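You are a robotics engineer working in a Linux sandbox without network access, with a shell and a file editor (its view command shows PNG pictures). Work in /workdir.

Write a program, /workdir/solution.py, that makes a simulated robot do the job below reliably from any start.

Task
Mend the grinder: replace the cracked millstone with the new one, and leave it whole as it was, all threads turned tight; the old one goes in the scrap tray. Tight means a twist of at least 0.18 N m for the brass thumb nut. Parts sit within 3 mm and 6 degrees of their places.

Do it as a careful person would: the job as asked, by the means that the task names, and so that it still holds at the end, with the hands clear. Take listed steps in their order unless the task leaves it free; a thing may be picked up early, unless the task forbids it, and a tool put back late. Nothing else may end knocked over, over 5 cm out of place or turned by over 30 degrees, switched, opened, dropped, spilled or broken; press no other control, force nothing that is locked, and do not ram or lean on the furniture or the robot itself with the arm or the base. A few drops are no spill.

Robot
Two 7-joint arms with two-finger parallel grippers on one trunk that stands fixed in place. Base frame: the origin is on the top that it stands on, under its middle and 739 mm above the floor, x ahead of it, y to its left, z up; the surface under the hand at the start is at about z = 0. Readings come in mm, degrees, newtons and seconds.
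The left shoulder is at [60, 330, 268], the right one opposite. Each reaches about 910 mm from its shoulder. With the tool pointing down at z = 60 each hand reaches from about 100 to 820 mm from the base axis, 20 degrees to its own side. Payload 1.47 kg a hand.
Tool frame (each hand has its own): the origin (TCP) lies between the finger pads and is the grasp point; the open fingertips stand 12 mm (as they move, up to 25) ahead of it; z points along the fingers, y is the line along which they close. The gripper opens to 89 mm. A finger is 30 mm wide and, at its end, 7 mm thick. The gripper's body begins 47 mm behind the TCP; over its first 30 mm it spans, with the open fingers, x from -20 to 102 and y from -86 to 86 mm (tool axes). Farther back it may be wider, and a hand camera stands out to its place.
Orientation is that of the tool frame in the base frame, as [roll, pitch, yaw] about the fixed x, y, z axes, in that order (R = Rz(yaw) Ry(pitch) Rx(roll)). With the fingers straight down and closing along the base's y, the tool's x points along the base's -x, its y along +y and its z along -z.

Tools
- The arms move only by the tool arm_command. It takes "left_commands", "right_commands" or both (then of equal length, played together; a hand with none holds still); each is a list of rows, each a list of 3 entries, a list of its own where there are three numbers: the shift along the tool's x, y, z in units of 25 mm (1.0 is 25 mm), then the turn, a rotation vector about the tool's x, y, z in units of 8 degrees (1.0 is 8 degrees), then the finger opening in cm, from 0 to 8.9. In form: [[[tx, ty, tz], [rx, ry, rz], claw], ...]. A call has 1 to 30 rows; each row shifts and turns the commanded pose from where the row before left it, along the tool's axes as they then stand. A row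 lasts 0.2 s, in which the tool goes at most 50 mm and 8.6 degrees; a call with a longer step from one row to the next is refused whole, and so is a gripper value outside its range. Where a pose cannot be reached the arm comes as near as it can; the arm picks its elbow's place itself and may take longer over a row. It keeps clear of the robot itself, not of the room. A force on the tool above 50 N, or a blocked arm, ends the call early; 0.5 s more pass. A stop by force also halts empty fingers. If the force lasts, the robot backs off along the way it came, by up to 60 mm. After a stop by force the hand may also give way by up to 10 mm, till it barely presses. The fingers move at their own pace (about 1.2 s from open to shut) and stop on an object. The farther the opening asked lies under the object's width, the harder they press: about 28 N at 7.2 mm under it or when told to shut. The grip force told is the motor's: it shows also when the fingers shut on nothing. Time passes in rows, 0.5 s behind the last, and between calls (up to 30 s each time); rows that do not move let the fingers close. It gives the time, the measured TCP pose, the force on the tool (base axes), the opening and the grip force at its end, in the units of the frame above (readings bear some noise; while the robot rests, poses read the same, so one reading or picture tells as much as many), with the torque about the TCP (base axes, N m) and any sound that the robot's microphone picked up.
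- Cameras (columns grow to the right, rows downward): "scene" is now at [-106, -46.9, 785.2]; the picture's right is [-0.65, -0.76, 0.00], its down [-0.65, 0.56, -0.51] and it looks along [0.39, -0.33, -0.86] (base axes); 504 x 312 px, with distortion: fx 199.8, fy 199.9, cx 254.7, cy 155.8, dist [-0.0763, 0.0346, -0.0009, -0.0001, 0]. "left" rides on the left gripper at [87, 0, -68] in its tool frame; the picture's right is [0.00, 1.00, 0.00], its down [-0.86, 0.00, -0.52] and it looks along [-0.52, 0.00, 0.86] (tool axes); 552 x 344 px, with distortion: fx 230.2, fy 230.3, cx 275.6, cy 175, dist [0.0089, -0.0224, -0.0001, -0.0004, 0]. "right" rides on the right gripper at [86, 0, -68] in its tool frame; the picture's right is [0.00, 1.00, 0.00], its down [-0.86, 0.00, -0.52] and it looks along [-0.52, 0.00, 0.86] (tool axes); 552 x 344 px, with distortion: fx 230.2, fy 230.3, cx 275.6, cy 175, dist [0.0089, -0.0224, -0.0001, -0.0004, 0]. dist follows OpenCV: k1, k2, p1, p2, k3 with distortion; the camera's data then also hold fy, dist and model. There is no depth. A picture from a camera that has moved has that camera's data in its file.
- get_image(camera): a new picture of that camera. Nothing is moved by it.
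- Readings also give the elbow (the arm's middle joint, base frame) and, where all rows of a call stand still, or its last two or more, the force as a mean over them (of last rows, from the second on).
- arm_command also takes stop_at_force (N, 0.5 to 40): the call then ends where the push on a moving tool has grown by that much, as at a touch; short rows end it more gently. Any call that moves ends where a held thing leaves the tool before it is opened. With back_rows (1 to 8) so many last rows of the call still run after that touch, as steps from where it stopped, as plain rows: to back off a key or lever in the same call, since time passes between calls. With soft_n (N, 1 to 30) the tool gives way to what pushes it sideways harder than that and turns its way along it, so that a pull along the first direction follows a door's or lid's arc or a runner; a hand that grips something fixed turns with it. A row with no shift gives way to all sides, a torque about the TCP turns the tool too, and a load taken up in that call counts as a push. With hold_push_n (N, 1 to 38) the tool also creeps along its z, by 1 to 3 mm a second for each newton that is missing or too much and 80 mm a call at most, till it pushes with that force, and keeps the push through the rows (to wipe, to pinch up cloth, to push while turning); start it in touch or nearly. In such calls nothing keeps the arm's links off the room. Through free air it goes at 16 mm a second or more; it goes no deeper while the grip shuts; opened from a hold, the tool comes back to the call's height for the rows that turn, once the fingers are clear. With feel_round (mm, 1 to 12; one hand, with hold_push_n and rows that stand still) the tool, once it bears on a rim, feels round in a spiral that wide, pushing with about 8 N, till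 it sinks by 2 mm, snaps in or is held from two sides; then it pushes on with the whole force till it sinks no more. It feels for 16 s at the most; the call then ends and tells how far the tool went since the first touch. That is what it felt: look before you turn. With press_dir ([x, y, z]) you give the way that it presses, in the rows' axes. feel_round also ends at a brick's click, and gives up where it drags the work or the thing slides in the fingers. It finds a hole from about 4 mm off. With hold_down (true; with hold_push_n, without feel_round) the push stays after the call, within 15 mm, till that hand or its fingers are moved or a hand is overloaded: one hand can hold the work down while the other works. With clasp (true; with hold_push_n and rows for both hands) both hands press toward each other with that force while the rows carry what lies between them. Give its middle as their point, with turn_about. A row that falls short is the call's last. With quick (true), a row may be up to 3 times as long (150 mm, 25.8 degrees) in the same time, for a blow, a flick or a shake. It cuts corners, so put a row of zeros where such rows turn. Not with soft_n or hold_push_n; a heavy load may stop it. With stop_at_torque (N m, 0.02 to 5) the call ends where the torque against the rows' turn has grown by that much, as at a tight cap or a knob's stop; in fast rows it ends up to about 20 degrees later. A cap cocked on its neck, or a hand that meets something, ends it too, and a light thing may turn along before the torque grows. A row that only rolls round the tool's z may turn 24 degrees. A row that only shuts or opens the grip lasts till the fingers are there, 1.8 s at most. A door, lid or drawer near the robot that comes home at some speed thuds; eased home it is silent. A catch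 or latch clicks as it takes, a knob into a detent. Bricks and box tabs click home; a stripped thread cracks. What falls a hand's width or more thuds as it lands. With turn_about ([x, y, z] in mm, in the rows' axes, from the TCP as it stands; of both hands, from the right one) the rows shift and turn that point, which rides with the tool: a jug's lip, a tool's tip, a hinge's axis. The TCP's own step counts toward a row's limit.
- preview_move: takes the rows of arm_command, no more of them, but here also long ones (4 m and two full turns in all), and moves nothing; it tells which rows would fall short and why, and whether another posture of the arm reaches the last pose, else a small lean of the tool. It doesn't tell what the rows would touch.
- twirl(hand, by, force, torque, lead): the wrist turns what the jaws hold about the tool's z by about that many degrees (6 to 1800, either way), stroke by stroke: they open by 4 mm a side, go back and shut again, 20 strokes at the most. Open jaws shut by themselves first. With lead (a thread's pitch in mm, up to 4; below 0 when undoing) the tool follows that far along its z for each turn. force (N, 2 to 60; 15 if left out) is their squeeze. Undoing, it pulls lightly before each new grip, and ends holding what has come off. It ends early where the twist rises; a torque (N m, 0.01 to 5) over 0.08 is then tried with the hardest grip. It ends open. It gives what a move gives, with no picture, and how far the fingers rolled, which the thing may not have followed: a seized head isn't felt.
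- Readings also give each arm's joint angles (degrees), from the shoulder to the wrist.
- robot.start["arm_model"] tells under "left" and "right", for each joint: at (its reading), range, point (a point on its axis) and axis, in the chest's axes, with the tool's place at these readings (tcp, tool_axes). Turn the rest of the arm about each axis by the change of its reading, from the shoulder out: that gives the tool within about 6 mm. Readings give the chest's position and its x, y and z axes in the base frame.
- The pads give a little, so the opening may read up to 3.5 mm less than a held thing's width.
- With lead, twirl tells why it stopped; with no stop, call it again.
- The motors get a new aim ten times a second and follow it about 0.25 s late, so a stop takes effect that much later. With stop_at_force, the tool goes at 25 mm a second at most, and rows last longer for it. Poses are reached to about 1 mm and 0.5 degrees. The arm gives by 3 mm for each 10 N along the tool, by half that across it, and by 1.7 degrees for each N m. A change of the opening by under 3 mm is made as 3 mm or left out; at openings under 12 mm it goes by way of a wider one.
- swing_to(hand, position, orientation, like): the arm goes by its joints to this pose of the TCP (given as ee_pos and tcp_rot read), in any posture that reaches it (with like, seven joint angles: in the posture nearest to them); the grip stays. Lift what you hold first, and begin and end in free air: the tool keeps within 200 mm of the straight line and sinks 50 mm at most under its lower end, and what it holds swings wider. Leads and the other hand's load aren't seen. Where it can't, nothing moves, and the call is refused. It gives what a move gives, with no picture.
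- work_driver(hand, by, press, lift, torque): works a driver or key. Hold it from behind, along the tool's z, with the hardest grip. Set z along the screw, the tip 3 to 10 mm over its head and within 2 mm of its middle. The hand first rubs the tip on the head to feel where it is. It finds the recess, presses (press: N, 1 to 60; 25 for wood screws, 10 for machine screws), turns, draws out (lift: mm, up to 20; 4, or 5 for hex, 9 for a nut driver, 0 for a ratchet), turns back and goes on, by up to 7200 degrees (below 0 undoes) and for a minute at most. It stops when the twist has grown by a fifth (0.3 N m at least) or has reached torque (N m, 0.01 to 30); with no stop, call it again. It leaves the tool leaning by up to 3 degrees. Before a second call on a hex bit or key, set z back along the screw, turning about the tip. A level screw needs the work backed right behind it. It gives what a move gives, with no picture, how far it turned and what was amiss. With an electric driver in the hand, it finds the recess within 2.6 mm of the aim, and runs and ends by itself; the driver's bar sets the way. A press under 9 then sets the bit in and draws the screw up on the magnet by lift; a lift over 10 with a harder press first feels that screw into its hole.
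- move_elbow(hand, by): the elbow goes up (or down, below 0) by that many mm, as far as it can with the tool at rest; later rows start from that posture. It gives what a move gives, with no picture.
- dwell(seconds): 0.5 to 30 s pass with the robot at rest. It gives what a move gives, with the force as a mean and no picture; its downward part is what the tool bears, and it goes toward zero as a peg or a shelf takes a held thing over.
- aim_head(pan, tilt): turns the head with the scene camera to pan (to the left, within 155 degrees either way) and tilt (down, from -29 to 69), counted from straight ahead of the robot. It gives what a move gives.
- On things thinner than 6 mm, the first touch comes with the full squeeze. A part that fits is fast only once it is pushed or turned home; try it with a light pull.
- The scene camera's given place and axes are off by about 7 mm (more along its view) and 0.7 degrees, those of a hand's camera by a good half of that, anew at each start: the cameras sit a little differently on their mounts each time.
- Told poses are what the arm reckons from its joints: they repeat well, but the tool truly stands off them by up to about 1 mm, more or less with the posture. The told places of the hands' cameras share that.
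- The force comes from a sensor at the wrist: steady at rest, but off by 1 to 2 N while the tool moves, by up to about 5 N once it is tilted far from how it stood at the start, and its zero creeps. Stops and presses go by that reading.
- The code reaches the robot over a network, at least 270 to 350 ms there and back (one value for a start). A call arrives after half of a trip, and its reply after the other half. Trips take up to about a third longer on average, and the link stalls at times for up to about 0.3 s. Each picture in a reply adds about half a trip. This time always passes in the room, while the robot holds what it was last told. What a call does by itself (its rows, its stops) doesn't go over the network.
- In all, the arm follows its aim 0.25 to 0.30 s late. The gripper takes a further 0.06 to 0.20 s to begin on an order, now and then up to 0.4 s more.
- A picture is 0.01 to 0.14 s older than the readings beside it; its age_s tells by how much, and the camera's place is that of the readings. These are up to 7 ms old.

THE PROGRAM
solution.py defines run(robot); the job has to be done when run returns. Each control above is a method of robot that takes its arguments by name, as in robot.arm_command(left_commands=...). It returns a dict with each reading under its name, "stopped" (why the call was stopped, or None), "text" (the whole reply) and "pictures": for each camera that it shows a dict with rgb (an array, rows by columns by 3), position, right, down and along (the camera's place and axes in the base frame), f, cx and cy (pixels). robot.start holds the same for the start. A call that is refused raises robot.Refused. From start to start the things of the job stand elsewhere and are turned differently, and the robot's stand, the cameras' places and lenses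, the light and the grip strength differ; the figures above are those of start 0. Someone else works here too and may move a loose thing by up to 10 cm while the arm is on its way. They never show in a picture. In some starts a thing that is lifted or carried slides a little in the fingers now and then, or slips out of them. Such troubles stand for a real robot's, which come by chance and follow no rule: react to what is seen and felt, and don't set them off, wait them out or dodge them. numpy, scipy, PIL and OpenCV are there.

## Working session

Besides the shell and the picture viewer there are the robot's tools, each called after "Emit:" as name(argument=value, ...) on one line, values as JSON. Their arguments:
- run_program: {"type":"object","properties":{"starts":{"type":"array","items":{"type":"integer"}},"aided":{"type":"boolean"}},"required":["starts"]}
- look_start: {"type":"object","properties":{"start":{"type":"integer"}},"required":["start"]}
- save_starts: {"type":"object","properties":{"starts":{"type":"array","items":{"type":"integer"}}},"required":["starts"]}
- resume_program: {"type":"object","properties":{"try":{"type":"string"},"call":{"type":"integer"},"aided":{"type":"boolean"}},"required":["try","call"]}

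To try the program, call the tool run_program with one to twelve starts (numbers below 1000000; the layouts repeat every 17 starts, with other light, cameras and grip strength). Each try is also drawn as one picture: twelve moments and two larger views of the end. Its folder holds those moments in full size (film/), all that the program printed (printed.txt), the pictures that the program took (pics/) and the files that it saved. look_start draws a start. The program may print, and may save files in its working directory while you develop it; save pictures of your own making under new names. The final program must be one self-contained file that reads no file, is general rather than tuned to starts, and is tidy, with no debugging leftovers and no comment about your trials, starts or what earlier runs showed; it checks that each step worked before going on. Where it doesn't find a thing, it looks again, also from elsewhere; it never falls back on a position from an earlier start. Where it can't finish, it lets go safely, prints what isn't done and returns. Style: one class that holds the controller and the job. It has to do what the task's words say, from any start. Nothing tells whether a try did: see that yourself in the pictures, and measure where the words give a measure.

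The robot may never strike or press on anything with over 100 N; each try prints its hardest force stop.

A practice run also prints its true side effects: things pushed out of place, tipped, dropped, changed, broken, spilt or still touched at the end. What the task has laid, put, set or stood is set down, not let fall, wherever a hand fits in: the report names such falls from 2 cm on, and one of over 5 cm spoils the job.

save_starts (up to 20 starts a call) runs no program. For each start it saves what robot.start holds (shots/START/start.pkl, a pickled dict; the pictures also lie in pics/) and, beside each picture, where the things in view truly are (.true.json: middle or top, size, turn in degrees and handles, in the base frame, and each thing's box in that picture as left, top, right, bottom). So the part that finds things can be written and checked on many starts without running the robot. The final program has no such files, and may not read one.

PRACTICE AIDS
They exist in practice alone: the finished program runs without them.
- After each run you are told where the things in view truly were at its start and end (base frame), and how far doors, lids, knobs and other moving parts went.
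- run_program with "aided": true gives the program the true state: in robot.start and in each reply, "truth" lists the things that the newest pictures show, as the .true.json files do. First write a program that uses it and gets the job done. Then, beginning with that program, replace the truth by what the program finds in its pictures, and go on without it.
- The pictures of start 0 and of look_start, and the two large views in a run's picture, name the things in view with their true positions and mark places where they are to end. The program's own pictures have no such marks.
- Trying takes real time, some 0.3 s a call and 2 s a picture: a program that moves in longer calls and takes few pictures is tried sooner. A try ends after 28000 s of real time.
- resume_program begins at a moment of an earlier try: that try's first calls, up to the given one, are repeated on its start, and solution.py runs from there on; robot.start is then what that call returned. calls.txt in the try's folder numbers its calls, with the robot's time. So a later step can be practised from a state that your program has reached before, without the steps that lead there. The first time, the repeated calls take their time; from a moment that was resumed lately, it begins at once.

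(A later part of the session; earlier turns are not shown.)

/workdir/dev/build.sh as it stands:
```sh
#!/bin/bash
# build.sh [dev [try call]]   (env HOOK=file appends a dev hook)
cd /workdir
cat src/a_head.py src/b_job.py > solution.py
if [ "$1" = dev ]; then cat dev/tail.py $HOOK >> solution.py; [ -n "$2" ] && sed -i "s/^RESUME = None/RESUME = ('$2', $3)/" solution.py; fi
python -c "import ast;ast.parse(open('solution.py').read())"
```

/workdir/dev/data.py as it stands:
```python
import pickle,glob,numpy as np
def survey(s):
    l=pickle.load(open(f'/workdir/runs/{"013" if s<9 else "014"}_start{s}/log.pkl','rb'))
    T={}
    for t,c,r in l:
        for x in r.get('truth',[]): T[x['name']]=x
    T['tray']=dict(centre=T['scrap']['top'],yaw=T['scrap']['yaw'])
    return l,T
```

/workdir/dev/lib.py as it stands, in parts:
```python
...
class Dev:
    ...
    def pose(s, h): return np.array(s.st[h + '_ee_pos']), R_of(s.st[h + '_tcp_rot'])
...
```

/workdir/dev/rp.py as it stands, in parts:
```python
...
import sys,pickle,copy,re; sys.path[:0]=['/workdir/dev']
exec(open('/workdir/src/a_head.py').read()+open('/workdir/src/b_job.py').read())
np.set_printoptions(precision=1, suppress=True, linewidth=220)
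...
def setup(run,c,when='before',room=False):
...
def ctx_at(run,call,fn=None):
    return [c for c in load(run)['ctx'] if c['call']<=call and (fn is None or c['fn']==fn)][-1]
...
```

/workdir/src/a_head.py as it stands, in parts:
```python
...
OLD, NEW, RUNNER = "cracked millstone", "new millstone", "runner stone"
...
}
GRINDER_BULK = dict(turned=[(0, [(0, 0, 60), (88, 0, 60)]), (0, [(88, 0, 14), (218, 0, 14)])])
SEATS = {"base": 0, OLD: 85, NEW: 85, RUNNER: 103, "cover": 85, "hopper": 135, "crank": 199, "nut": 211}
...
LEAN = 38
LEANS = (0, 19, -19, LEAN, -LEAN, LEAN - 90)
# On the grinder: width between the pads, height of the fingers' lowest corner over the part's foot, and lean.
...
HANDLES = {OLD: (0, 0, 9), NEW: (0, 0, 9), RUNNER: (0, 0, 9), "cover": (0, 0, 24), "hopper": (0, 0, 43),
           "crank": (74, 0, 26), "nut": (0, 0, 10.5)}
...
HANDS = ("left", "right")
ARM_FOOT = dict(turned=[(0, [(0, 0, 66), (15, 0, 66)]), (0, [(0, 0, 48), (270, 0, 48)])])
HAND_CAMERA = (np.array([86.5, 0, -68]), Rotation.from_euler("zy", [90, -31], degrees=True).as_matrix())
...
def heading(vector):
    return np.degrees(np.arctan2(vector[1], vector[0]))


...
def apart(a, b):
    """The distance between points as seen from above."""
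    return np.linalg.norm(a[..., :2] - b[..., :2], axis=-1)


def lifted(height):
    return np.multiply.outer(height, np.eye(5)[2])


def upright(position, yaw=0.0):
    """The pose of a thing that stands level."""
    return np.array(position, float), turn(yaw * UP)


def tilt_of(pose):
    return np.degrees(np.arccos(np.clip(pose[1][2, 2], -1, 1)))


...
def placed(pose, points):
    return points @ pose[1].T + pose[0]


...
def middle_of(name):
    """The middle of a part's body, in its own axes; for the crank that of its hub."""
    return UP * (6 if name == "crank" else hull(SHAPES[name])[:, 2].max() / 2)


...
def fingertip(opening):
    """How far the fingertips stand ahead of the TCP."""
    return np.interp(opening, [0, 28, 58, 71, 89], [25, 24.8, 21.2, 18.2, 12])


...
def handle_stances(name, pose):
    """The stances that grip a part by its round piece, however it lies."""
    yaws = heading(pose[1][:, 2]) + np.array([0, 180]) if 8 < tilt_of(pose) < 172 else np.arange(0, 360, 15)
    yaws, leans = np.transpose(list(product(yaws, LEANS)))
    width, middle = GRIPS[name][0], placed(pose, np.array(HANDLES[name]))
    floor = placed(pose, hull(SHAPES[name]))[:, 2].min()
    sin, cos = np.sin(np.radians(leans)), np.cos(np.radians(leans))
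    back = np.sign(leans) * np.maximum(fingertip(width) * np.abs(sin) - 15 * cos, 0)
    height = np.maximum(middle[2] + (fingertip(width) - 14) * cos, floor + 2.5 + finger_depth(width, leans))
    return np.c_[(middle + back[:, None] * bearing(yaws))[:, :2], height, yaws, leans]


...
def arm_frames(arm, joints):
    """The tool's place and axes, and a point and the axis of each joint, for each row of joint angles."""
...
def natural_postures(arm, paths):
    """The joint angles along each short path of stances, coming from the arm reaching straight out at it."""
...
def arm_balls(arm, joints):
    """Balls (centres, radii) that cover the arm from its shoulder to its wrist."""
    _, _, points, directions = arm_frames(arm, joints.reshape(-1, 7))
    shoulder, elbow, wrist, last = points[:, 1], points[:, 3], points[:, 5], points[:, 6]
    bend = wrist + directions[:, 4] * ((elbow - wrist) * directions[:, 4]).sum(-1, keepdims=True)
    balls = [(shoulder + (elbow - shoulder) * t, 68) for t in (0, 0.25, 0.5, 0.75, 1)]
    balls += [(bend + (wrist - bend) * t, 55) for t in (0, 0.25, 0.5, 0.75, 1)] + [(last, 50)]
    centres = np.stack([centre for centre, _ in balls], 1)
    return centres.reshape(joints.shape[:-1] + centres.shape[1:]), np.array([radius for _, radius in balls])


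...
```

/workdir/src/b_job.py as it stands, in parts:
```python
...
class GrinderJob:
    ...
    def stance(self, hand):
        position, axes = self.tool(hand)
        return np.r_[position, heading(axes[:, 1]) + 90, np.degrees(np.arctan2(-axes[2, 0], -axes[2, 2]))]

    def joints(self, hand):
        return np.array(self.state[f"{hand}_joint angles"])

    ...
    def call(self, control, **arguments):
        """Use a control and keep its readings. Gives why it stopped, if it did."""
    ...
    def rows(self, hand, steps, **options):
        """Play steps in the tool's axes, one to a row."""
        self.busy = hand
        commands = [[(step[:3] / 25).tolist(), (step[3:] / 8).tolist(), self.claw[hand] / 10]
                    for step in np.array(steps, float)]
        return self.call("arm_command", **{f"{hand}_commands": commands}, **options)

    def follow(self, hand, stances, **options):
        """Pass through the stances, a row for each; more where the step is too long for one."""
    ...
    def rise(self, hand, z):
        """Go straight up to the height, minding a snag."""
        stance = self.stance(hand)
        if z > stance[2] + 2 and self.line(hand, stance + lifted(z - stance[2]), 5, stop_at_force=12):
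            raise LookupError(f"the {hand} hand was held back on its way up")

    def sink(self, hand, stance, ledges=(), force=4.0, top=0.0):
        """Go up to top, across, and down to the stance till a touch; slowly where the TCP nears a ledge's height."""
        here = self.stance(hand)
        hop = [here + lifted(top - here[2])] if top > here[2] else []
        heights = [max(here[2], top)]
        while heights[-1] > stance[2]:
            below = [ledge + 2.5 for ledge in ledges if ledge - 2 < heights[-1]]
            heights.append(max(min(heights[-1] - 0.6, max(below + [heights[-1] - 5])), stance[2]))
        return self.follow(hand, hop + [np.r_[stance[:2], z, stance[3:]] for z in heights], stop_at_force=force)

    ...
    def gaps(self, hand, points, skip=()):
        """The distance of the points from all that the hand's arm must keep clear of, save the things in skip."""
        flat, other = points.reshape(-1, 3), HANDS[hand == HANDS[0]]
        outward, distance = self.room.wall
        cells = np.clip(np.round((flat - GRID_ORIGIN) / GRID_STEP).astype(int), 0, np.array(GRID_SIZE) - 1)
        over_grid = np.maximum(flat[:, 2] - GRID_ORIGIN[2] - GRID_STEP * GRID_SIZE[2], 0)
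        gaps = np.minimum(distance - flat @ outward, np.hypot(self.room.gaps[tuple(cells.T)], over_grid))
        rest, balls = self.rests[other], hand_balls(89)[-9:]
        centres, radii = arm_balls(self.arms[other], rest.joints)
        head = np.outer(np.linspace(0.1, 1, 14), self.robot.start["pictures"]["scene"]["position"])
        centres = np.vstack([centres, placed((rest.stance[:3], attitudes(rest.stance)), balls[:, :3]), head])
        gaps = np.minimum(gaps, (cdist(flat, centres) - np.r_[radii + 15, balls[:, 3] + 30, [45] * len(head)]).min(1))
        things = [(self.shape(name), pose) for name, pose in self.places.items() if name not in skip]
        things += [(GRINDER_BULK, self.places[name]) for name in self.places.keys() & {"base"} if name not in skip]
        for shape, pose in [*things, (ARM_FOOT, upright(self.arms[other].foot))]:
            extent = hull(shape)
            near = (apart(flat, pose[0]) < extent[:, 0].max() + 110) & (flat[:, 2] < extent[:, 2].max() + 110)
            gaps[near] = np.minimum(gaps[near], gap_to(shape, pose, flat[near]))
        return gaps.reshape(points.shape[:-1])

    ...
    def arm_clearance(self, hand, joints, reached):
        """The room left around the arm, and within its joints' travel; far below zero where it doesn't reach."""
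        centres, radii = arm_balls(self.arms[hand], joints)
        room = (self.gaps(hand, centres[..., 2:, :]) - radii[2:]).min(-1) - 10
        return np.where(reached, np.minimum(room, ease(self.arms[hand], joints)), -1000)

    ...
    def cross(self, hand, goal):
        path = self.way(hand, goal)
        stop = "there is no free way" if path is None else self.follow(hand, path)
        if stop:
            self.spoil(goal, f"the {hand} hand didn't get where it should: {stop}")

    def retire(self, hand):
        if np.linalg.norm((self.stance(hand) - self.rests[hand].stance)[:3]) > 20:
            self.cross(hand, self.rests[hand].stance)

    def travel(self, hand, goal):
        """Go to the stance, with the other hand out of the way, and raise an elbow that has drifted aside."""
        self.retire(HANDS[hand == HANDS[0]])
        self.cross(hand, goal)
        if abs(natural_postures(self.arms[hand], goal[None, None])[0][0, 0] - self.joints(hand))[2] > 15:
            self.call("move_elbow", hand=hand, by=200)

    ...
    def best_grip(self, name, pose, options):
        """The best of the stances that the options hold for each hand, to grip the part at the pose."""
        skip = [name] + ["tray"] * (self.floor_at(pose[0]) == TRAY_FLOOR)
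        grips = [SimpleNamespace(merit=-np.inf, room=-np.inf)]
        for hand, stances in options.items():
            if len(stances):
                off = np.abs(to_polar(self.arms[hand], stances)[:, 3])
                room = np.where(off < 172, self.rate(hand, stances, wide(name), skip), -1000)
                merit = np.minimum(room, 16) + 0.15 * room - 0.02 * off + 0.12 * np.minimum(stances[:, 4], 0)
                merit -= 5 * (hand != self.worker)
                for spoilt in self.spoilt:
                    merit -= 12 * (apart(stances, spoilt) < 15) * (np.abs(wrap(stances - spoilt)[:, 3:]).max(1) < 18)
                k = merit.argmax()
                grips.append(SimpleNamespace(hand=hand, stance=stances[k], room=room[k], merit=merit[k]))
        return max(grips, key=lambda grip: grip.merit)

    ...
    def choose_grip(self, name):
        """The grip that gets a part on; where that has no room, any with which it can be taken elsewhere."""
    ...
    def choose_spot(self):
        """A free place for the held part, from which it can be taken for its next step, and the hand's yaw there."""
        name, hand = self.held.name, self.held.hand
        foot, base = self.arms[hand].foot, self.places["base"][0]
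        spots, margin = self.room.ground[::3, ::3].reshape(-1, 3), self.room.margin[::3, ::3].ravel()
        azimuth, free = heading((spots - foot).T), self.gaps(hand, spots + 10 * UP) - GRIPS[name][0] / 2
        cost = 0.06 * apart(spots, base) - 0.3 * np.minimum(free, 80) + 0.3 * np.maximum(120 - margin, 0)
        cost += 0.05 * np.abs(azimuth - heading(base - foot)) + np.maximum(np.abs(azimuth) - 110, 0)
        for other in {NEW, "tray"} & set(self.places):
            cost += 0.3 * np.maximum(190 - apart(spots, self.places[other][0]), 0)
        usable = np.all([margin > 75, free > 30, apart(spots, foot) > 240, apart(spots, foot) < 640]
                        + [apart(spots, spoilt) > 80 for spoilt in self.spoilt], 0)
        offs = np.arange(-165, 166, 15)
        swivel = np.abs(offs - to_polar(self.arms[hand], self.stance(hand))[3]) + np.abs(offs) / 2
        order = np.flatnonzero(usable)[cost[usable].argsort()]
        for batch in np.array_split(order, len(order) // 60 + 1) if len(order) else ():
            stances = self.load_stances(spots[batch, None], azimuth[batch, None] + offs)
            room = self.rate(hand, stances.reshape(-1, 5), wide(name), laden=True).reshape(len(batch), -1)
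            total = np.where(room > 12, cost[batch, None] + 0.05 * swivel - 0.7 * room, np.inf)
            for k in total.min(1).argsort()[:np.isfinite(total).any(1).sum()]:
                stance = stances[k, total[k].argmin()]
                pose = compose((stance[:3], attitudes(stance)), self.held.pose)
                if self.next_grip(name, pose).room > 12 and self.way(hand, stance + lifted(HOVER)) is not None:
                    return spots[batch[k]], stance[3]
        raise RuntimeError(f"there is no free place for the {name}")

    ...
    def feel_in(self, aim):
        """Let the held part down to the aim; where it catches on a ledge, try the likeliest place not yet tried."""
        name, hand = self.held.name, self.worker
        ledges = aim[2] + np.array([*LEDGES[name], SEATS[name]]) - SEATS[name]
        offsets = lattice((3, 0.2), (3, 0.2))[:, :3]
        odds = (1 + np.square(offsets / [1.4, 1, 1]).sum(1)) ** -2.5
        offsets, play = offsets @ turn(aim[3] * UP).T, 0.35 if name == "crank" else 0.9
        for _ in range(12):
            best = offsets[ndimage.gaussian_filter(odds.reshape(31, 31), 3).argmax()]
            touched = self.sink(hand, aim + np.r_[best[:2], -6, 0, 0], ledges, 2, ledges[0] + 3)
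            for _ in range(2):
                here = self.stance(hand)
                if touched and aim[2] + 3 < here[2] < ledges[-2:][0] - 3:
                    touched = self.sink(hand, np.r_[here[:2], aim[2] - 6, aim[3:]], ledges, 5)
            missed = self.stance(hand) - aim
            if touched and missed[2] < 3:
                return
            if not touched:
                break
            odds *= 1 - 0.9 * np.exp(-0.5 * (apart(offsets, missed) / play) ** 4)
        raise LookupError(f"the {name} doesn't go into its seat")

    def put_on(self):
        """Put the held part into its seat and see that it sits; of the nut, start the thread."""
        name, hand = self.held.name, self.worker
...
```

View /workdir/view/b.png

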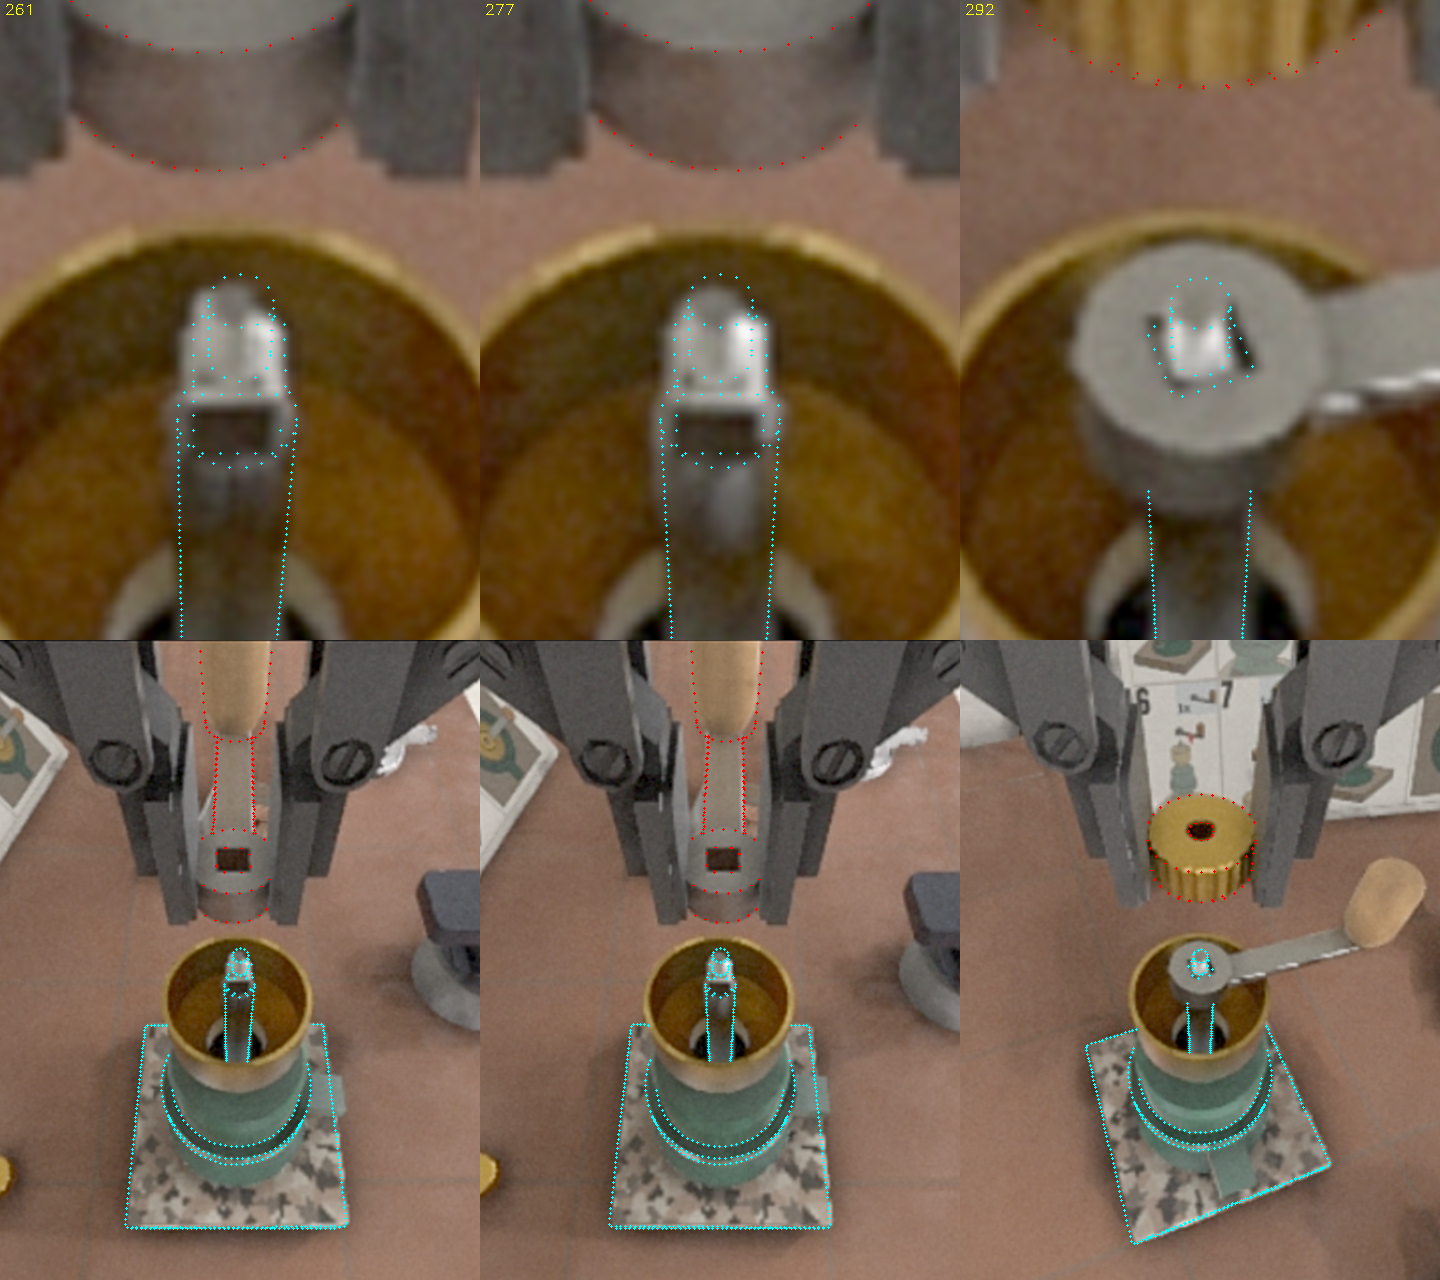

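```bash
cd /workdir && export OMP_NUM_THREADS=1 OPENBLAS_NUM_THREADS=1 && mkdir -p bak/v2a && cp src/*.py bak/v2a/ && python - <<'EOF'
import re
a=open('src/a_head.py').read(); b=open('src/b_job.py').read()
def rep(s,x,y):
    assert s.count(x)==1,(s.count(x),x); return s.replace(x,y)
a=rep(a,'''GRINDER_BULK = dict(turned=[(0, [(0, 0, 60), (88, 0, 60)]), (0, [(88, 0, 14), (218, 0, 14)])])''',
'''GRINDER_BULK = dict(turned=[(0, [(0, 0, 52), (28, 0, 52)]), (0, [(0, 0, 43), (91, 0, 43)]),
                            (0, [(91, 0, 14), (218, 0, 14)])])''')
a=rep(a,'''LEANS = (0, 19, -19, LEAN, -LEAN, LEAN - 90)''','''LEANS = (0, 19, -19, 28, LEAN, -LEAN, LEAN - 90)''')
a=rep(a,'''ARM_FOOT = dict(turned=[(0, [(0, 0, 66), (15, 0, 66)]), (0, [(0, 0, 48), (270, 0, 48)])])''',
'''# An arm's foot, with the distance that the robot keeps from it.
ARM_FOOT = dict(turned=[(0, [(0, 0, 78), (70, 0, 78)]), (0, [(70, 0, 68), (270, 0, 68)])])''')
a=rep(a,'''    """The stances that grip a part by its round piece, however it lies."""
    yaws = heading(pose[1][:, 2]) + np.array([0, 180]) if 8 < tilt_of(pose) < 172 else np.arange(0, 360, 15)
    yaws, leans = np.transpose(list(product(yaws, LEANS)))''','''    """The stances that grip a part by its round piece, however it lies; also with the pads' very ends."""
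    yaws = heading(pose[1][:, 2]) + np.array([0, 180]) if 8 < tilt_of(pose) < 172 else np.arange(0, 360, 10)
    yaws, leans, short = np.transpose(list(product(yaws, LEANS, (0, 11))))''')
a=rep(a,'''    back = np.sign(leans) * np.maximum(fingertip(width) * np.abs(sin) - 15 * cos, 0)''',
'''    back = np.copysign(short + np.maximum(fingertip(width) * np.abs(sin) - 15 * cos, 0), leans)''')
a=rep(a,'''    balls = [(shoulder + (elbow - shoulder) * t, 68) for t in (0, 0.25, 0.5, 0.75, 1)]''',
'''    balls = [(shoulder + side * directions[:, 1], 68) for side in (-40, 40)]
    balls += [(shoulder + (elbow - shoulder) * t, 68) for t in (0.25, 0.5, 0.75, 1)]''')
b=rep(b,'''self.gaps(hand, centres[..., 2:, :]) - radii[2:]''','''self.gaps(hand, centres[..., 3:, :]) - radii[3:]''')
b=rep(b,'''np.r_[radii + 15, balls''','''np.r_[radii + 20, balls''')
b=rep(b,'''                merit -= 5 * (hand != self.worker)
''','''                merit -= 5 * (hand != self.worker) + 0.3 * apart(stances, placed(pose, np.array(HANDLES[name])))
''')
b=rep(b,'''        """Go to the stance, with the other hand out of the way, and raise an elbow that has drifted aside."""
        self.retire(HANDS[hand == HANDS[0]])
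        self.cross(hand, goal)
        if abs(natural_postures(self.arms[hand], goal[None, None])[0][0, 0] - self.joints(hand))[2] > 15:
            self.call("move_elbow", hand=hand, by=200)''','''        """Go to the stance, with the other hand out of the way, and raise an elbow that has sunk aside."""
        self.retire(HANDS[hand == HANDS[0]])
        self.cross(hand, goal)
        natural = natural_postures(self.arms[hand], goal[None, None])[0][0, 0]
        elbows = arm_frames(self.arms[hand], np.array([natural, self.joints(hand)]))[2][:, 3]
        if elbows[1, 2] < elbows[0, 2] - 6:
            self.call("move_elbow", hand=hand, by=200)''')
b=rep(b,'''    def sink(self, hand, stance, ledges=(), force=4.0, top=0.0):
        """Go up to top, across, and down to the stance till a touch; slowly where the TCP nears a ledge's height."""
        here = self.stance(hand)
        hop = [here + lifted(top - here[2])] if top > here[2] else []
        heights = [max(here[2], top)]
''','''    def sink(self, hand, stance, ledges=(), force=4.0):
        """Go across and down to the stance till a touch; slowly where the TCP nears a ledge's height."""
        heights = [self.stance(hand)[2]]
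''')
b=rep(b,'''self.follow(hand, hop + [np.r_[stance[:2], z, stance[3:]] for z in heights], stop_at_force=force)''','''self.follow(hand, [np.r_[stance[:2], z, stance[3:]] for z in heights], stop_at_force=force)''')
b=rep(b,'''        usable = np.all([margin > 75, free > 30, apart(spots, foot) > 240, apart(spots, foot) < 640]
''','''        usable = np.all([margin > 75, free > 30, apart(spots, foot) < 640, np.hypot(*spots.T[:2]) > 190]
                        + [apart(spots, arm.foot) > 240 for arm in self.arms.values()]
''')
old=b[b.index('        for _ in range(12):\n            best = offsets'):b.index('        raise LookupError(f"the {name} doesn\'t go into its seat")')]
b=rep(b,old,'''        for _ in range(12):
            best = offsets[ndimage.gaussian_filter(odds.reshape(31, 31), 3).argmax()]
            touched = self.sink(hand, aim + np.r_[best[:2], -6, 0, 0], ledges, 2)
            for _ in range(2):
                here = self.stance(hand)
                if touched and aim[2] + 3 < here[2] < ledges[-2:][0] + (2 if name == "crank" else -3):
                    touched = self.sink(hand, np.r_[here[:2], aim[2] - 6, aim[3:]], ledges, 5)
            if name == "crank" and abs(self.stance(hand)[2] - ledges[0]) < 3:
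                self.rows(hand, np.zeros((2, 6)), hold_push_n=4, feel_round=2)
            missed = self.stance(hand) - aim
            if touched and missed[2] < 3:
                return
            if not touched:
                break
            odds *= 1 - 0.9 * np.exp(-0.5 * (apart(offsets, missed) / play) ** 4)
            self.rise(hand, max(self.stance(hand)[2], ledges[0]) + 3.5)
''')
open('src/a_head.py','w').write(a); open('src/b_job.py','w').write(b)
EOF
cat > dev/x2.py <<'EOF'
exec(open('/workdir/dev/rp.py').read().split("if __name__")[0])
import time
run='019_start5'; j,v,r=setup(run,ctx_at(run,164),'after',room=True)
for p in ([128,-238,0],[130,-237.5,0]):
  j.places[NEW]=upright(p); j.spoilt=[]
  for k in range(5):
    t=time.time(); g=j.choose_grip(NEW); print(g,time.time()-t); j.spoilt.append(g.stance)
EOF
python dev/x2.py
```

```text
namespace(hand='right', stance=array([ 138.8, -236.1,   28.8,   10. ,   28. ]), room=np.float64(2.5515866015315467), merit=np.float64(-1.1631210364983566)) 0.16236162185668945
namespace(hand='right', stance=array([ 126.1, -227.2,   28.8,  100. ,   28. ]), room=np.float64(1.6399686297117597), merit=np.float64(-2.2708698698599266)) 0.16068696975708008Traceback (most recent call last):
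  File "/workdir/dev/x2.py", line 7, in <module>
    t=time.time(); g=j.choose_grip(NEW); print(g,time.time()-t); j.spoilt.append(g.stance)
                     ~~~~~~~~~~~~~^^^^^
  File "<string>", line 1111, in choose_grip
RuntimeError: no hand has room to take the new millstone
```

```bash
cd /workdir && export OMP_NUM_THREADS=1 OPENBLAS_NUM_THREADS=1 && cat > dev/ed.py <<'EOF'
"""Tiny edit helper: from ed import *; A(old,new); B(old,new); done()"""
S={k:open(f'/workdir/src/{k}.py').read() for k in ('a_head','b_job')}
def _r(k,x,y):
    assert S[k].count(x)==1,(S[k].count(x),x); S[k]=S[k].replace(x,y)
def A(x,y): _r('a_head',x,y)
def B(x,y): _r('b_job',x,y)
def between(k,x,y):
    s=S[k]; i=s.index(x); return s[i:s.index(y,i+1)]
def done():
    for k,s in S.items():
        open(f'/workdir/src/{k}.py','w').write(s)
        for l in s.split('\n'):
            if len(l)>120: print('LONG',l)
EOF
PYTHONPATH=dev python - <<'EOF'
from ed import *
A("else np.arange(0, 360, 10)\n    yaws, leans, short","else np.arange(0, 360, 6)\n    yaws, leans, short")
B('''                k = merit.argmax()
''','''                merit -= 100 * (room < -3)
                k = merit.argmax()
''')
done()
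EOF
python dev/x2.py; python dev/sim.py | cut -c1-260
```

```text
namespace(hand='right', stance=array([ 138.8, -235.7,   28.8,   12. ,   28. ]), room=np.float64(2.428899228769513), merit=np.float64(-1.267000584169756)) 0.2738070487976074
namespace(hand='right', stance=array([ 140.2, -238. ,   28.9,  180. ,  -38. ]), room=np.float64(-2.011059203111458), merit=np.float64(-13.16643586383693)) 0.28017711639404297
namespace(hand='right', stance=array([ 138.8, -235.7,   28.8,   12. ,   28. ]), room=np.float64(2.428899228769513), merit=np.float64(-13.267000584169756)) 0.28612375259399414
namespace(hand='right', stance=array([ 140.2, -238. ,   28.9,  180. ,  -38. ]), room=np.float64(-2.011059203111458), merit=np.float64(-25.16643586383693)) 0.2828977108001709
namespace(hand='right', stance=array([ 138.8, -235.7,   28.8,   12. ,   28. ]), room=np.float64(2.428899228769513), merit=np.float64(-25.267000584169757)) 0.2779676914215088
namespace(hand='right', stance=array([ 140.9, -236.4,   28.8,    6. ,   28. ]), room=np.float64(1.9185674403079922), merit=np.float64(-1.9546214905551307)) 0.289013147354126
namespace(hand='right', stance=array([ 127.7, -226.7,   28.8,  102. ,   28. ]), room=np.float64(0.9919254016491017), merit=np.float64(-3.0666327764368413)) 0.287322998046875
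namespace(hand='right', stance=array([ 142.2, -237.5,   28.9,  180. ,  -38. ]), room=np.float64(-1.6724427285429897), merit=np.float64(-12.787910924821219)) 0.2906005382537842
namespace(hand='right', stance=array([ 140.9, -236.4,   28.8,    6. ,   28. ]), room=np.float64(1.9185674403079922), merit=np.float64(-13.95462149055513)) 0.2896230220794678
namespace(hand='right', stance=array([ 127.7, -226.7,   28.8,  102. ,   28. ]), room=np.float64(0.9919254016491017), merit=np.float64(-15.06663277643684)) 0.2932727336883545
Stopped, as the job doesn't get on. Not done: the crank isn't on the grinder; the nut isn't on the grinder.
0 FAIL right 0|set crac r 38 tray|grip cran r 28.0 room 35|set cran r 28  rows 1819 16s
Stopped, as the job doesn't get on. Not done: the crank isn't on the grinder; the nut isn't on the grinder.
1 FAIL left 30|set crac l 38 tray|grip cran l 19.0 room 39|set cran l 19 |grip cran l 19.0 room 40|set cran l 19 |grip cran l 19.0 room 40|set cran l 19 |grip cran l 19.0 room 40|set cran l 19 |grip cran l 19.0 room 40|set cran l 19 |grip cran l 19.0 room 40|s
Stopped, as the job doesn't get on. Not done: the crank isn't on the grinder; the nut isn't on the grinder.
2 FAIL right 0|set crac r 38 tray rows 1829 15s
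Stopped, as the job doesn't get on. Not done: the crank isn't on the grinder; the nut isn't on the grinder.
3 FAIL right 0|set crac r 38 tray|grip cran r 19.0 room 40|set cran r 19  rows 1973 19s
Stopped, as the job doesn't get on. Not done: the crank isn't on the grinder; the nut isn't on the grinder.
4 FAIL right 0|set crac r 38 tray|grip cran r 28.0 room 32|set cran r 28 |grip cran r 19.0 room 40|set cran r 19 |grip cran r 19.0 room 40|set cran r 19 |grip cran r 19.0 room 40|set cran r 19 |grip cran r 19.0 room 40|set cran r 19 |grip cran r 19.0 room 40|s
Stopped, as the job doesn't get on. Not done: the crank isn't on the grinder; the nut isn't on the grinder.
5 FAIL right 0|set crac r 38 tray|grip new  r 28.0 room 3|set new  r 28 |grip cran r 19.0 room 40|set cran r 19  rows 1877 18s
Stopped, as the job doesn't get on. Not done: the crank isn't on the grinder; the nut isn't on the grinder.
6 FAIL right 0|set crac r 38 tray|grip cran r 19.0 room 40|set cran r 19 |grip cran r 19.0 room 40|set cran r 19  rows 1744 14s
Stopped, as the job doesn't get on. Not done: the crank isn't on the grinder; the nut isn't on the grinder.
7 FAIL right 0|set crac r 38 tray rows 1819 13s
Stopped, as the job doesn't get on. Not done: the crank isn't on the grinder; the nut isn't on the grinder.
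8 FAIL left 0|set crac l 38 tray rows 1839 14s
Stopped, as the job doesn't get on. Not done: the crank isn't on the grinder; the nut isn't on the grinder.
9 FAIL right 0|set crac r 38 tray|grip new  r 19.0 room 17|set new  r 19 |grip cran r 28.0 room 32|set cran r 28 |grip cran r 19.0 room 40|set cran r 19 |grip cran r 19.0 room 40|set cran r 19 |grip cran r 19.0 room 40|set cran r 19 |grip cran r 19.0 room 40|s
Stopped, as the job doesn't get on. Not done: the crank isn't on the grinder; the nut isn't on the grinder.
10 FAIL right 0|set crac r 38 tray|grip cran r 19.0 room 31|set cran r 19  rows 1840 15s
Stopped, as the job doesn't get on. Not done: the crank isn't on the grinder; the nut isn't on the grinder.
11 FAIL left 30|set crac l 38 tray|grip cran l 19.0 room 37|set cran l 19 |grip cran l 19.0 room 40|set cran l 19 |grip cran l 19.0 room 40|set cran l 19 |grip cran l 19.0 room 40|set cran l 19 |grip cran l 19.0 room 40|set cran l 19 |grip cran l 19.0 room 40|
Stopped, as the job doesn't get on. Not done: the crank isn't on the grinder; the nut isn't on the grinder.
12 FAIL left 30|set crac l 38 tray rows 1865 12s
Stopped, as the job doesn't get on. Not done: the crank isn't on the grinder; the nut isn't on the grinder.
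13 FAIL left 30|set crac l 38 tray|grip cran l 28.0 room 40|set cran l 28  rows 1826 17s
Stopped, as the job doesn't get on. Not done: the crank isn't on the grinder; the nut isn't on the grinder.
14 FAIL right 0|set crac r 38 tray|grip cran r 28.0 room 40|set cran r 28 |grip cran r 19.0 room 40|set cran r 19 |grip cran r 19.0 room 40|set cran r 19 |grip cran r 19.0 room 40|set cran r 19 |grip cran r 19.0 room 40|set cran r 19 |grip cran r 19.0 room 40|
Stopped, as the job doesn't get on. Not done: the crank isn't on the grinder; the nut isn't on the grinder.
15 FAIL right 0|set crac r 38 tray|grip cran r 19.0 room 39|set cran r 19 |grip cran r 28.0 room 40|set cran r 28 |grip cran r 19.0 room 40|set cran r 19 |grip cran r 19.0 room 40|set cran r 19 |grip cran r 19.0 room 40|set cran r 19 |grip cran r 19.0 room 40|
Stopped, as the job doesn't get on. Not done: the crank isn't on the grinder; the nut isn't on the grinder.
16 FAIL left 30|set crac l 38 tray|grip cran l 19.0 room 34|set cran l 19 |grip cran l 19.0 room 38|set cran l 19  rows 1946 13s
```

```bash
cd /workdir && export OMP_NUM_THREADS=1 OPENBLAS_NUM_THREADS=1 && PYTHONPATH=dev python - <<'EOF'
from ed import *
B('''                merit -= 5 * (hand != self.worker) + 0.3 * apart(stances, placed(pose, np.array(HANDLES[name])))
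''','''                merit -= 5 * (hand != self.worker) + 0.3 * apart(stances, handles[:, None]).min(0) + 100 * (room < -3)
''')
B('''                merit -= 100 * (room < -3)
''','')
B('''        grips = [SimpleNamespace(merit=-np.inf, room=-np.inf)]
''','''        handles = placed(pose, np.array([HANDLES[name], middle_of(name)]))
        grips = [SimpleNamespace(merit=-np.inf, room=-np.inf)]
''')
done()
EOF
(python dev/sim.py 0 1 2 3 4 5 6 7 8 | cut -c1-200 > /tmp/a.txt &  python dev/sim.py 9 10 11 12 13 14 15 16 | cut -c1-200 > /tmp/b.txt; wait); cat /tmp/a.txt /tmp/b.txt; dev/build.sh dev
```

```text
0 OK right 0|set crac r 38 tray rows 1278 5s
1 OK left 30|set crac l 38 tray rows 1245 4s
2 OK right 0|set crac r 38 tray rows 1273 5s
3 OK right 0|set crac r 38 tray rows 1392 6s
4 OK right 0|set crac r 38 tray rows 1288 4s
5 OK right 0|set crac r 38 tray|grip new  r 28.0 room 3|set new  r 28  rows 1321 7s
6 OK right 0|set crac r 38 tray rows 1189 5s
7 OK right 0|set crac r 38 tray rows 1286 5s
8 OK left 0|set crac l 38 tray rows 1295 6s
9 OK right 0|set crac r 38 tray|grip new  r 19.0 room 17|set new  r 19  rows 1356 7s
10 OK right 0|set crac r 38 tray rows 1238 5s
11 OK left 30|set crac l 38 tray rows 1251 5s
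12 OK left 30|set crac l 38 tray rows 1334 4s
13 OK left 30|set crac l 38 tray rows 1270 4s
14 OK right 0|set crac r 38 tray rows 1366 10s
15 OK right 0|set crac r 38 tray rows 1258 7s
16 OK left 30|set crac l 38 tray rows 1352 4s
```

Emit:
run_program(starts=[0,3,4,5,8,9,12,14], aided=true)

```text
start 0: the program ran to its end; ended at 817 s after 323 calls; force stops 0; side effects: none; picture: runs/022_start0/film.png
truly, at the start (base frame, mm): new millstone middle [309.0, -299.0, 9.0], turned 163.0 degrees; grey runner stone middle [202.0, -194.0, 112.0], turned -45.0 degrees; stone cover middle [202.0, -194.0, 116.0], turned -45.0 degrees; grinder hopper middle [202.0, -194.0, 163.0], turned -45.0 degrees; grinder crank middle [228.0, -221.0, 219.0], turned -45.0 degrees; brass thumb nut middle [202.0, -194.0, 219.0], turned -45.0 degrees; scrap top [393.0, -468.0, 4.0], turned 135.0 degrees
truly, at the end (base frame, mm): new millstone middle [202.0, -195.0, 94.0], turned -143.0 degrees; stone cover middle [202.0, -194.0, 116.0], turned -46.0 degrees; grinder hopper middle [203.0, -194.0, 163.0], turned -41.0 degrees; grinder crank middle [228.0, -221.0, 219.0], turned -45.0 degrees; brass thumb nut middle [201.0, -195.0, 219.0], turned 42.0 degrees; cracked millstone middle [392.0, -467.0, 13.0], turned -109.0 degrees; scrap top [393.0, -468.0, 4.0], turned 135.0 degrees
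calls 324 time 816.9 cpu 26 tight True

start 3: the program ran to its end; ended at 883 s after 356 calls; force stops 0; side effects: none; picture: runs/022_start3/film.png
truly, at the start (base frame, mm): new millstone middle [375.0, -282.0, 9.0], turned -149.0 degrees; grey runner stone middle [201.0, -194.0, 112.0], turned -45.0 degrees; stone cover middle [201.0, -194.0, 116.0], turned -45.0 degrees; grinder hopper middle [201.0, -194.0, 163.0], turned -45.0 degrees; grinder crank middle [228.0, -221.0, 219.0], turned -45.0 degrees; brass thumb nut middle [201.0, -194.0, 219.0], turned -45.0 degrees; scrap top [254.0, -442.0, 4.0], turned 174.0 degrees; scrap tray middle [254.0, -442.0, 11.0], turned 174.0 degrees; grinder leaflet middle [525.0, -161.0, 133.0], turned -44.0 degrees
truly, at the end (base frame, mm): new millstone middle [203.0, -194.0, 94.0], turned 134.0 degrees; stone cover middle [203.0, -194.0, 116.0], turned -44.0 degrees; grinder hopper middle [203.0, -193.0, 163.0], turned -43.0 degrees; grinder crank middle [228.0, -220.0, 219.0], turned -45.0 degrees; brass thumb nut middle [202.0, -194.0, 219.0], turned 43.0 degrees; cracked millstone middle [258.0, -443.0, 13.0], turned -109.0 degrees; scrap top [254.0, -442.0, 4.0], turned 174.0 degrees
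calls 357 time 882.7 cpu 28 tight True #166 the new millstone isn't where it was

start 4: the program ran to its end; ended at 816 s after 325 calls; force stops 0; side effects: none; picture: runs/022_start4/film.png
truly, at the start (base frame, mm): new millstone middle [424.0, -214.0, 9.0], turned 140.0 degrees; grey runner stone middle [201.0, -124.0, 112.0], turned -45.0 degrees; stone cover middle [201.0, -124.0, 116.0], turned -45.0 degrees; grinder hopper middle [201.0, -124.0, 163.0], turned -45.0 degrees; grinder crank middle [228.0, -150.0, 219.0], turned -45.0 degrees; brass thumb nut middle [201.0, -124.0, 219.0], turned -45.0 degrees; scrap top [302.0, -368.0, 4.0], turned -38.0 degrees; grinder leaflet middle [623.0, -106.0, 133.0], turned -51.0 degrees; scrap tray middle [302.0, -368.0, 11.0], turned -38.0 degrees; grinder base middle [201.0, -124.0, 109.0], turned -45.0 degrees
truly, at the end (base frame, mm): new millstone middle [203.0, -124.0, 94.0], turned -122.0 degrees; stone cover middle [203.0, -124.0, 116.0], turned -45.0 degrees; grinder hopper middle [204.0, -124.0, 163.0], turned -45.0 degrees; grinder crank middle [228.0, -150.0, 219.0], turned -45.0 degrees; brass thumb nut middle [202.0, -124.0, 219.0], turned 49.0 degrees; cracked millstone middle [301.0, -368.0, 13.0], turned -71.0 degrees; scrap top [302.0, -368.0, 4.0], turned -38.0 degrees
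calls 326 time 816.2 cpu 27 tight True #140 the runner stone slipped out of the fingers|#243 the nut's thread didn't take

start 5: the program ran to its end; ended at 380 s after 162 calls; force stops 0; side effects: none; picture: runs/022_start5/film.png
truly, at the start (base frame, mm): new millstone middle [128.0, -238.0, 9.0], turned -30.0 degrees; grey runner stone middle [201.0, -124.0, 112.0], turned -45.0 degrees; stone cover middle [201.0, -124.0, 116.0], turned -45.0 degrees; grinder hopper middle [201.0, -124.0, 163.0], turned -45.0 degrees; grinder crank middle [228.0, -150.0, 219.0], turned -45.0 degrees; brass thumb nut middle [201.0, -124.0, 219.0], turned -45.0 degrees; scrap top [407.0, -432.0, 4.0], turned -53.0 degrees; scrap tray middle [407.0, -432.0, 11.0], turned -53.0 degrees; grinder base middle [201.0, -124.0, 109.0], turned -45.0 degrees
truly, at the end (base frame, mm): 
Stopped, as no hand has room to take the cracked millstone. Not done: the new millstone isn't on the grinder; the runner stone isn't on the grinder; the cover isn't on the grinder; the hopper isn't on the grinder; the crank isn't on the grinder; the nut isn't on the grinder; the cracked millstone isn't in the tray.
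calls 163 time 379.5 cpu 19 tight False #118 the hopper slipped out of the fingers|#157 the cracked millstone slipped out of the fingers|#160 no hand has room to take the cracked millstone

start 8: the program ran to its end; ended at 840 s after 331 calls; force stops 0; side effects: none; picture: runs/022_start8/film.png
truly, at the start (base frame, mm): new millstone middle [424.0, 77.0, 9.0], turned 84.0 degrees; grey runner stone middle [265.0, 131.0, 112.0], turned 45.0 degrees; stone cover middle [265.0, 131.0, 116.0], turned 45.0 degrees; grinder hopper middle [265.0, 131.0, 163.0], turned 45.0 degrees; grinder crank middle [292.0, 157.0, 219.0], turned 45.0 degrees; brass thumb nut middle [265.0, 131.0, 219.0], turned 45.0 degrees; scrap top [528.0, 283.0, 4.0], turned 66.0 degrees; grinder leaflet middle [350.0, 543.0, 133.0], turned 60.0 degrees; grinder base middle [265.0, 131.0, 109.0], turned 45.0 degrees
truly, at the end (base frame, mm): grey runner stone middle [265.0, 131.0, 112.0], turned 50.0 degrees; stone cover middle [265.0, 131.0, 116.0], turned -161.0 degrees; grinder hopper middle [266.0, 130.0, 163.0], turned 44.0 degrees; grinder crank middle [291.0, 157.0, 219.0], turned 45.0 degrees; brass thumb nut middle [265.0, 131.0, 219.0], turned 157.0 degrees; cracked millstone middle [524.0, 284.0, 13.0], turned 79.0 degrees; scrap top [528.0, 283.0, 4.0], turned 66.0 degrees
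calls 332 time 840.2 cpu 29 tight True #168 the new millstone isn't where it was

start 9: the program ran to its end; ended at 873 s after 365 calls; force stops 0; side effects: none; picture: runs/022_start9/film.png
truly, at the start (base frame, mm): new millstone middle [300.0, -195.0, 9.0], turned 137.0 degrees; grey runner stone middle [201.0, -124.0, 112.0], turned -45.0 degrees; stone cover middle [201.0, -124.0, 116.0], turned -45.0 degrees; grinder hopper middle [201.0, -124.0, 163.0], turned -45.0 degrees; grinder crank middle [228.0, -150.0, 219.0], turned -45.0 degrees; brass thumb nut middle [201.0, -124.0, 219.0], turned -45.0 degrees; scrap top [363.0, -355.0, 4.0], turned -147.0 degrees; grinder base middle [201.0, -124.0, 109.0], turned -45.0 degrees; grinder leaflet middle [576.0, -202.0, 133.0], turned -32.0 degrees
truly, at the end (base frame, mm): new millstone middle [202.0, -122.0, 94.0], turned -170.0 degrees; grey runner stone middle [202.0, -122.0, 112.0], turned -45.0 degrees; stone cover middle [280.0, 158.0, 31.0], turned -5.0 degrees; grinder hopper middle [400.0, 99.0, 28.0], turned -4.0 degrees; grinder crank middle [198.0, 64.0, 20.0], turned -76.0 degrees; brass thumb nut middle [280.0, 40.0, 8.0], turned -9.0 degrees; cracked millstone middle [362.0, -353.0, 13.0], turned -111.0 degrees; scrap top [363.0, -355.0, 4.0], turned -147.0 degrees
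Stopped, as the cover isn't where it was. Not done: the cover isn't on the grinder; the hopper isn't on the grinder; the crank isn't on the grinder; the nut isn't on the grinder.
calls 366 time 873.1 cpu 46 tight False #207 the new millstone doesn't go into its seat|#251 the runner stone doesn't go into its seat|#268 the cover isn't where it was|#276 the cover isn't where it was|#284 the cover isn't where it was|#293 the cover isn't where it was|#301 the cover isn't where it was|#309 the cover isn't where it was|#318 the cover isn't where it w

start 12: the program ran to its end; ended at 826 s after 340 calls; force stops 0; side effects: none; picture: runs/022_start12/film.png
truly, at the start (base frame, mm): new millstone middle [147.0, 29.0, 9.0], turned 1.0 degrees; stone cover middle [155.0, 170.0, 116.0], turned -90.0 degrees; grinder hopper middle [155.0, 170.0, 163.0], turned -90.0 degrees; grinder crank middle [155.0, 132.0, 219.0], turned -90.0 degrees; brass thumb nut middle [155.0, 170.0, 219.0], turned -90.0 degrees; scrap top [8.0, -147.0, 4.0], turned -108.0 degrees; grinder leaflet middle [515.0, -77.0, 133.0], turned -91.0 degrees; grinder base middle [155.0, 170.0, 109.0], turned -90.0 degrees
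truly, at the end (base frame, mm): grey runner stone middle [155.0, 169.0, 112.0], turned -60.0 degrees; stone cover middle [155.0, 170.0, 116.0], turned -141.0 degrees; grinder hopper middle [155.0, 169.0, 163.0], turned -65.0 degrees; grinder crank middle [155.0, 132.0, 219.0], turned -90.0 degrees; brass thumb nut middle [155.0, 170.0, 219.0], turned -44.0 degrees; cracked millstone middle [5.0, -147.0, 13.0], turned -40.0 degrees; scrap top [8.0, -147.0, 4.0], turned -108.0 degrees
calls 341 time 825.5 cpu 27 tight True #194 the cover isn't where it was

start 14: the program ran to its end; ended at 884 s after 343 calls; force stops 0; side effects: none; picture: runs/022_start14/film.png
truly, at the start (base frame, mm): new millstone middle [343.0, -182.0, 9.0], turned 113.0 degrees; grey runner stone middle [201.0, -124.0, 112.0], turned -45.0 degrees; stone cover middle [201.0, -124.0, 116.0], turned -45.0 degrees; grinder hopper middle [201.0, -124.0, 163.0], turned -45.0 degrees; grinder crank middle [228.0, -150.0, 219.0], turned -45.0 degrees; brass thumb nut middle [201.0, -124.0, 219.0], turned -45.0 degrees; scrap top [422.0, -416.0, 4.0], turned -21.0 degrees
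truly, at the end (base frame, mm): new millstone middle [202.0, -122.0, 94.0], turned -140.0 degrees; stone cover middle [202.0, -123.0, 116.0], turned -47.0 degrees; grinder hopper middle [202.0, -122.0, 163.0], turned -36.0 degrees; grinder crank middle [229.0, -149.0, 219.0], turned -45.0 degrees; brass thumb nut middle [202.0, -123.0, 219.0], turned 64.0 degrees; cracked millstone middle [425.0, -416.0, 13.0], turned -110.0 degrees; scrap top [422.0, -416.0, 4.0], turned -21.0 degrees
calls 344 time 883.4 cpu 27 tight True
```

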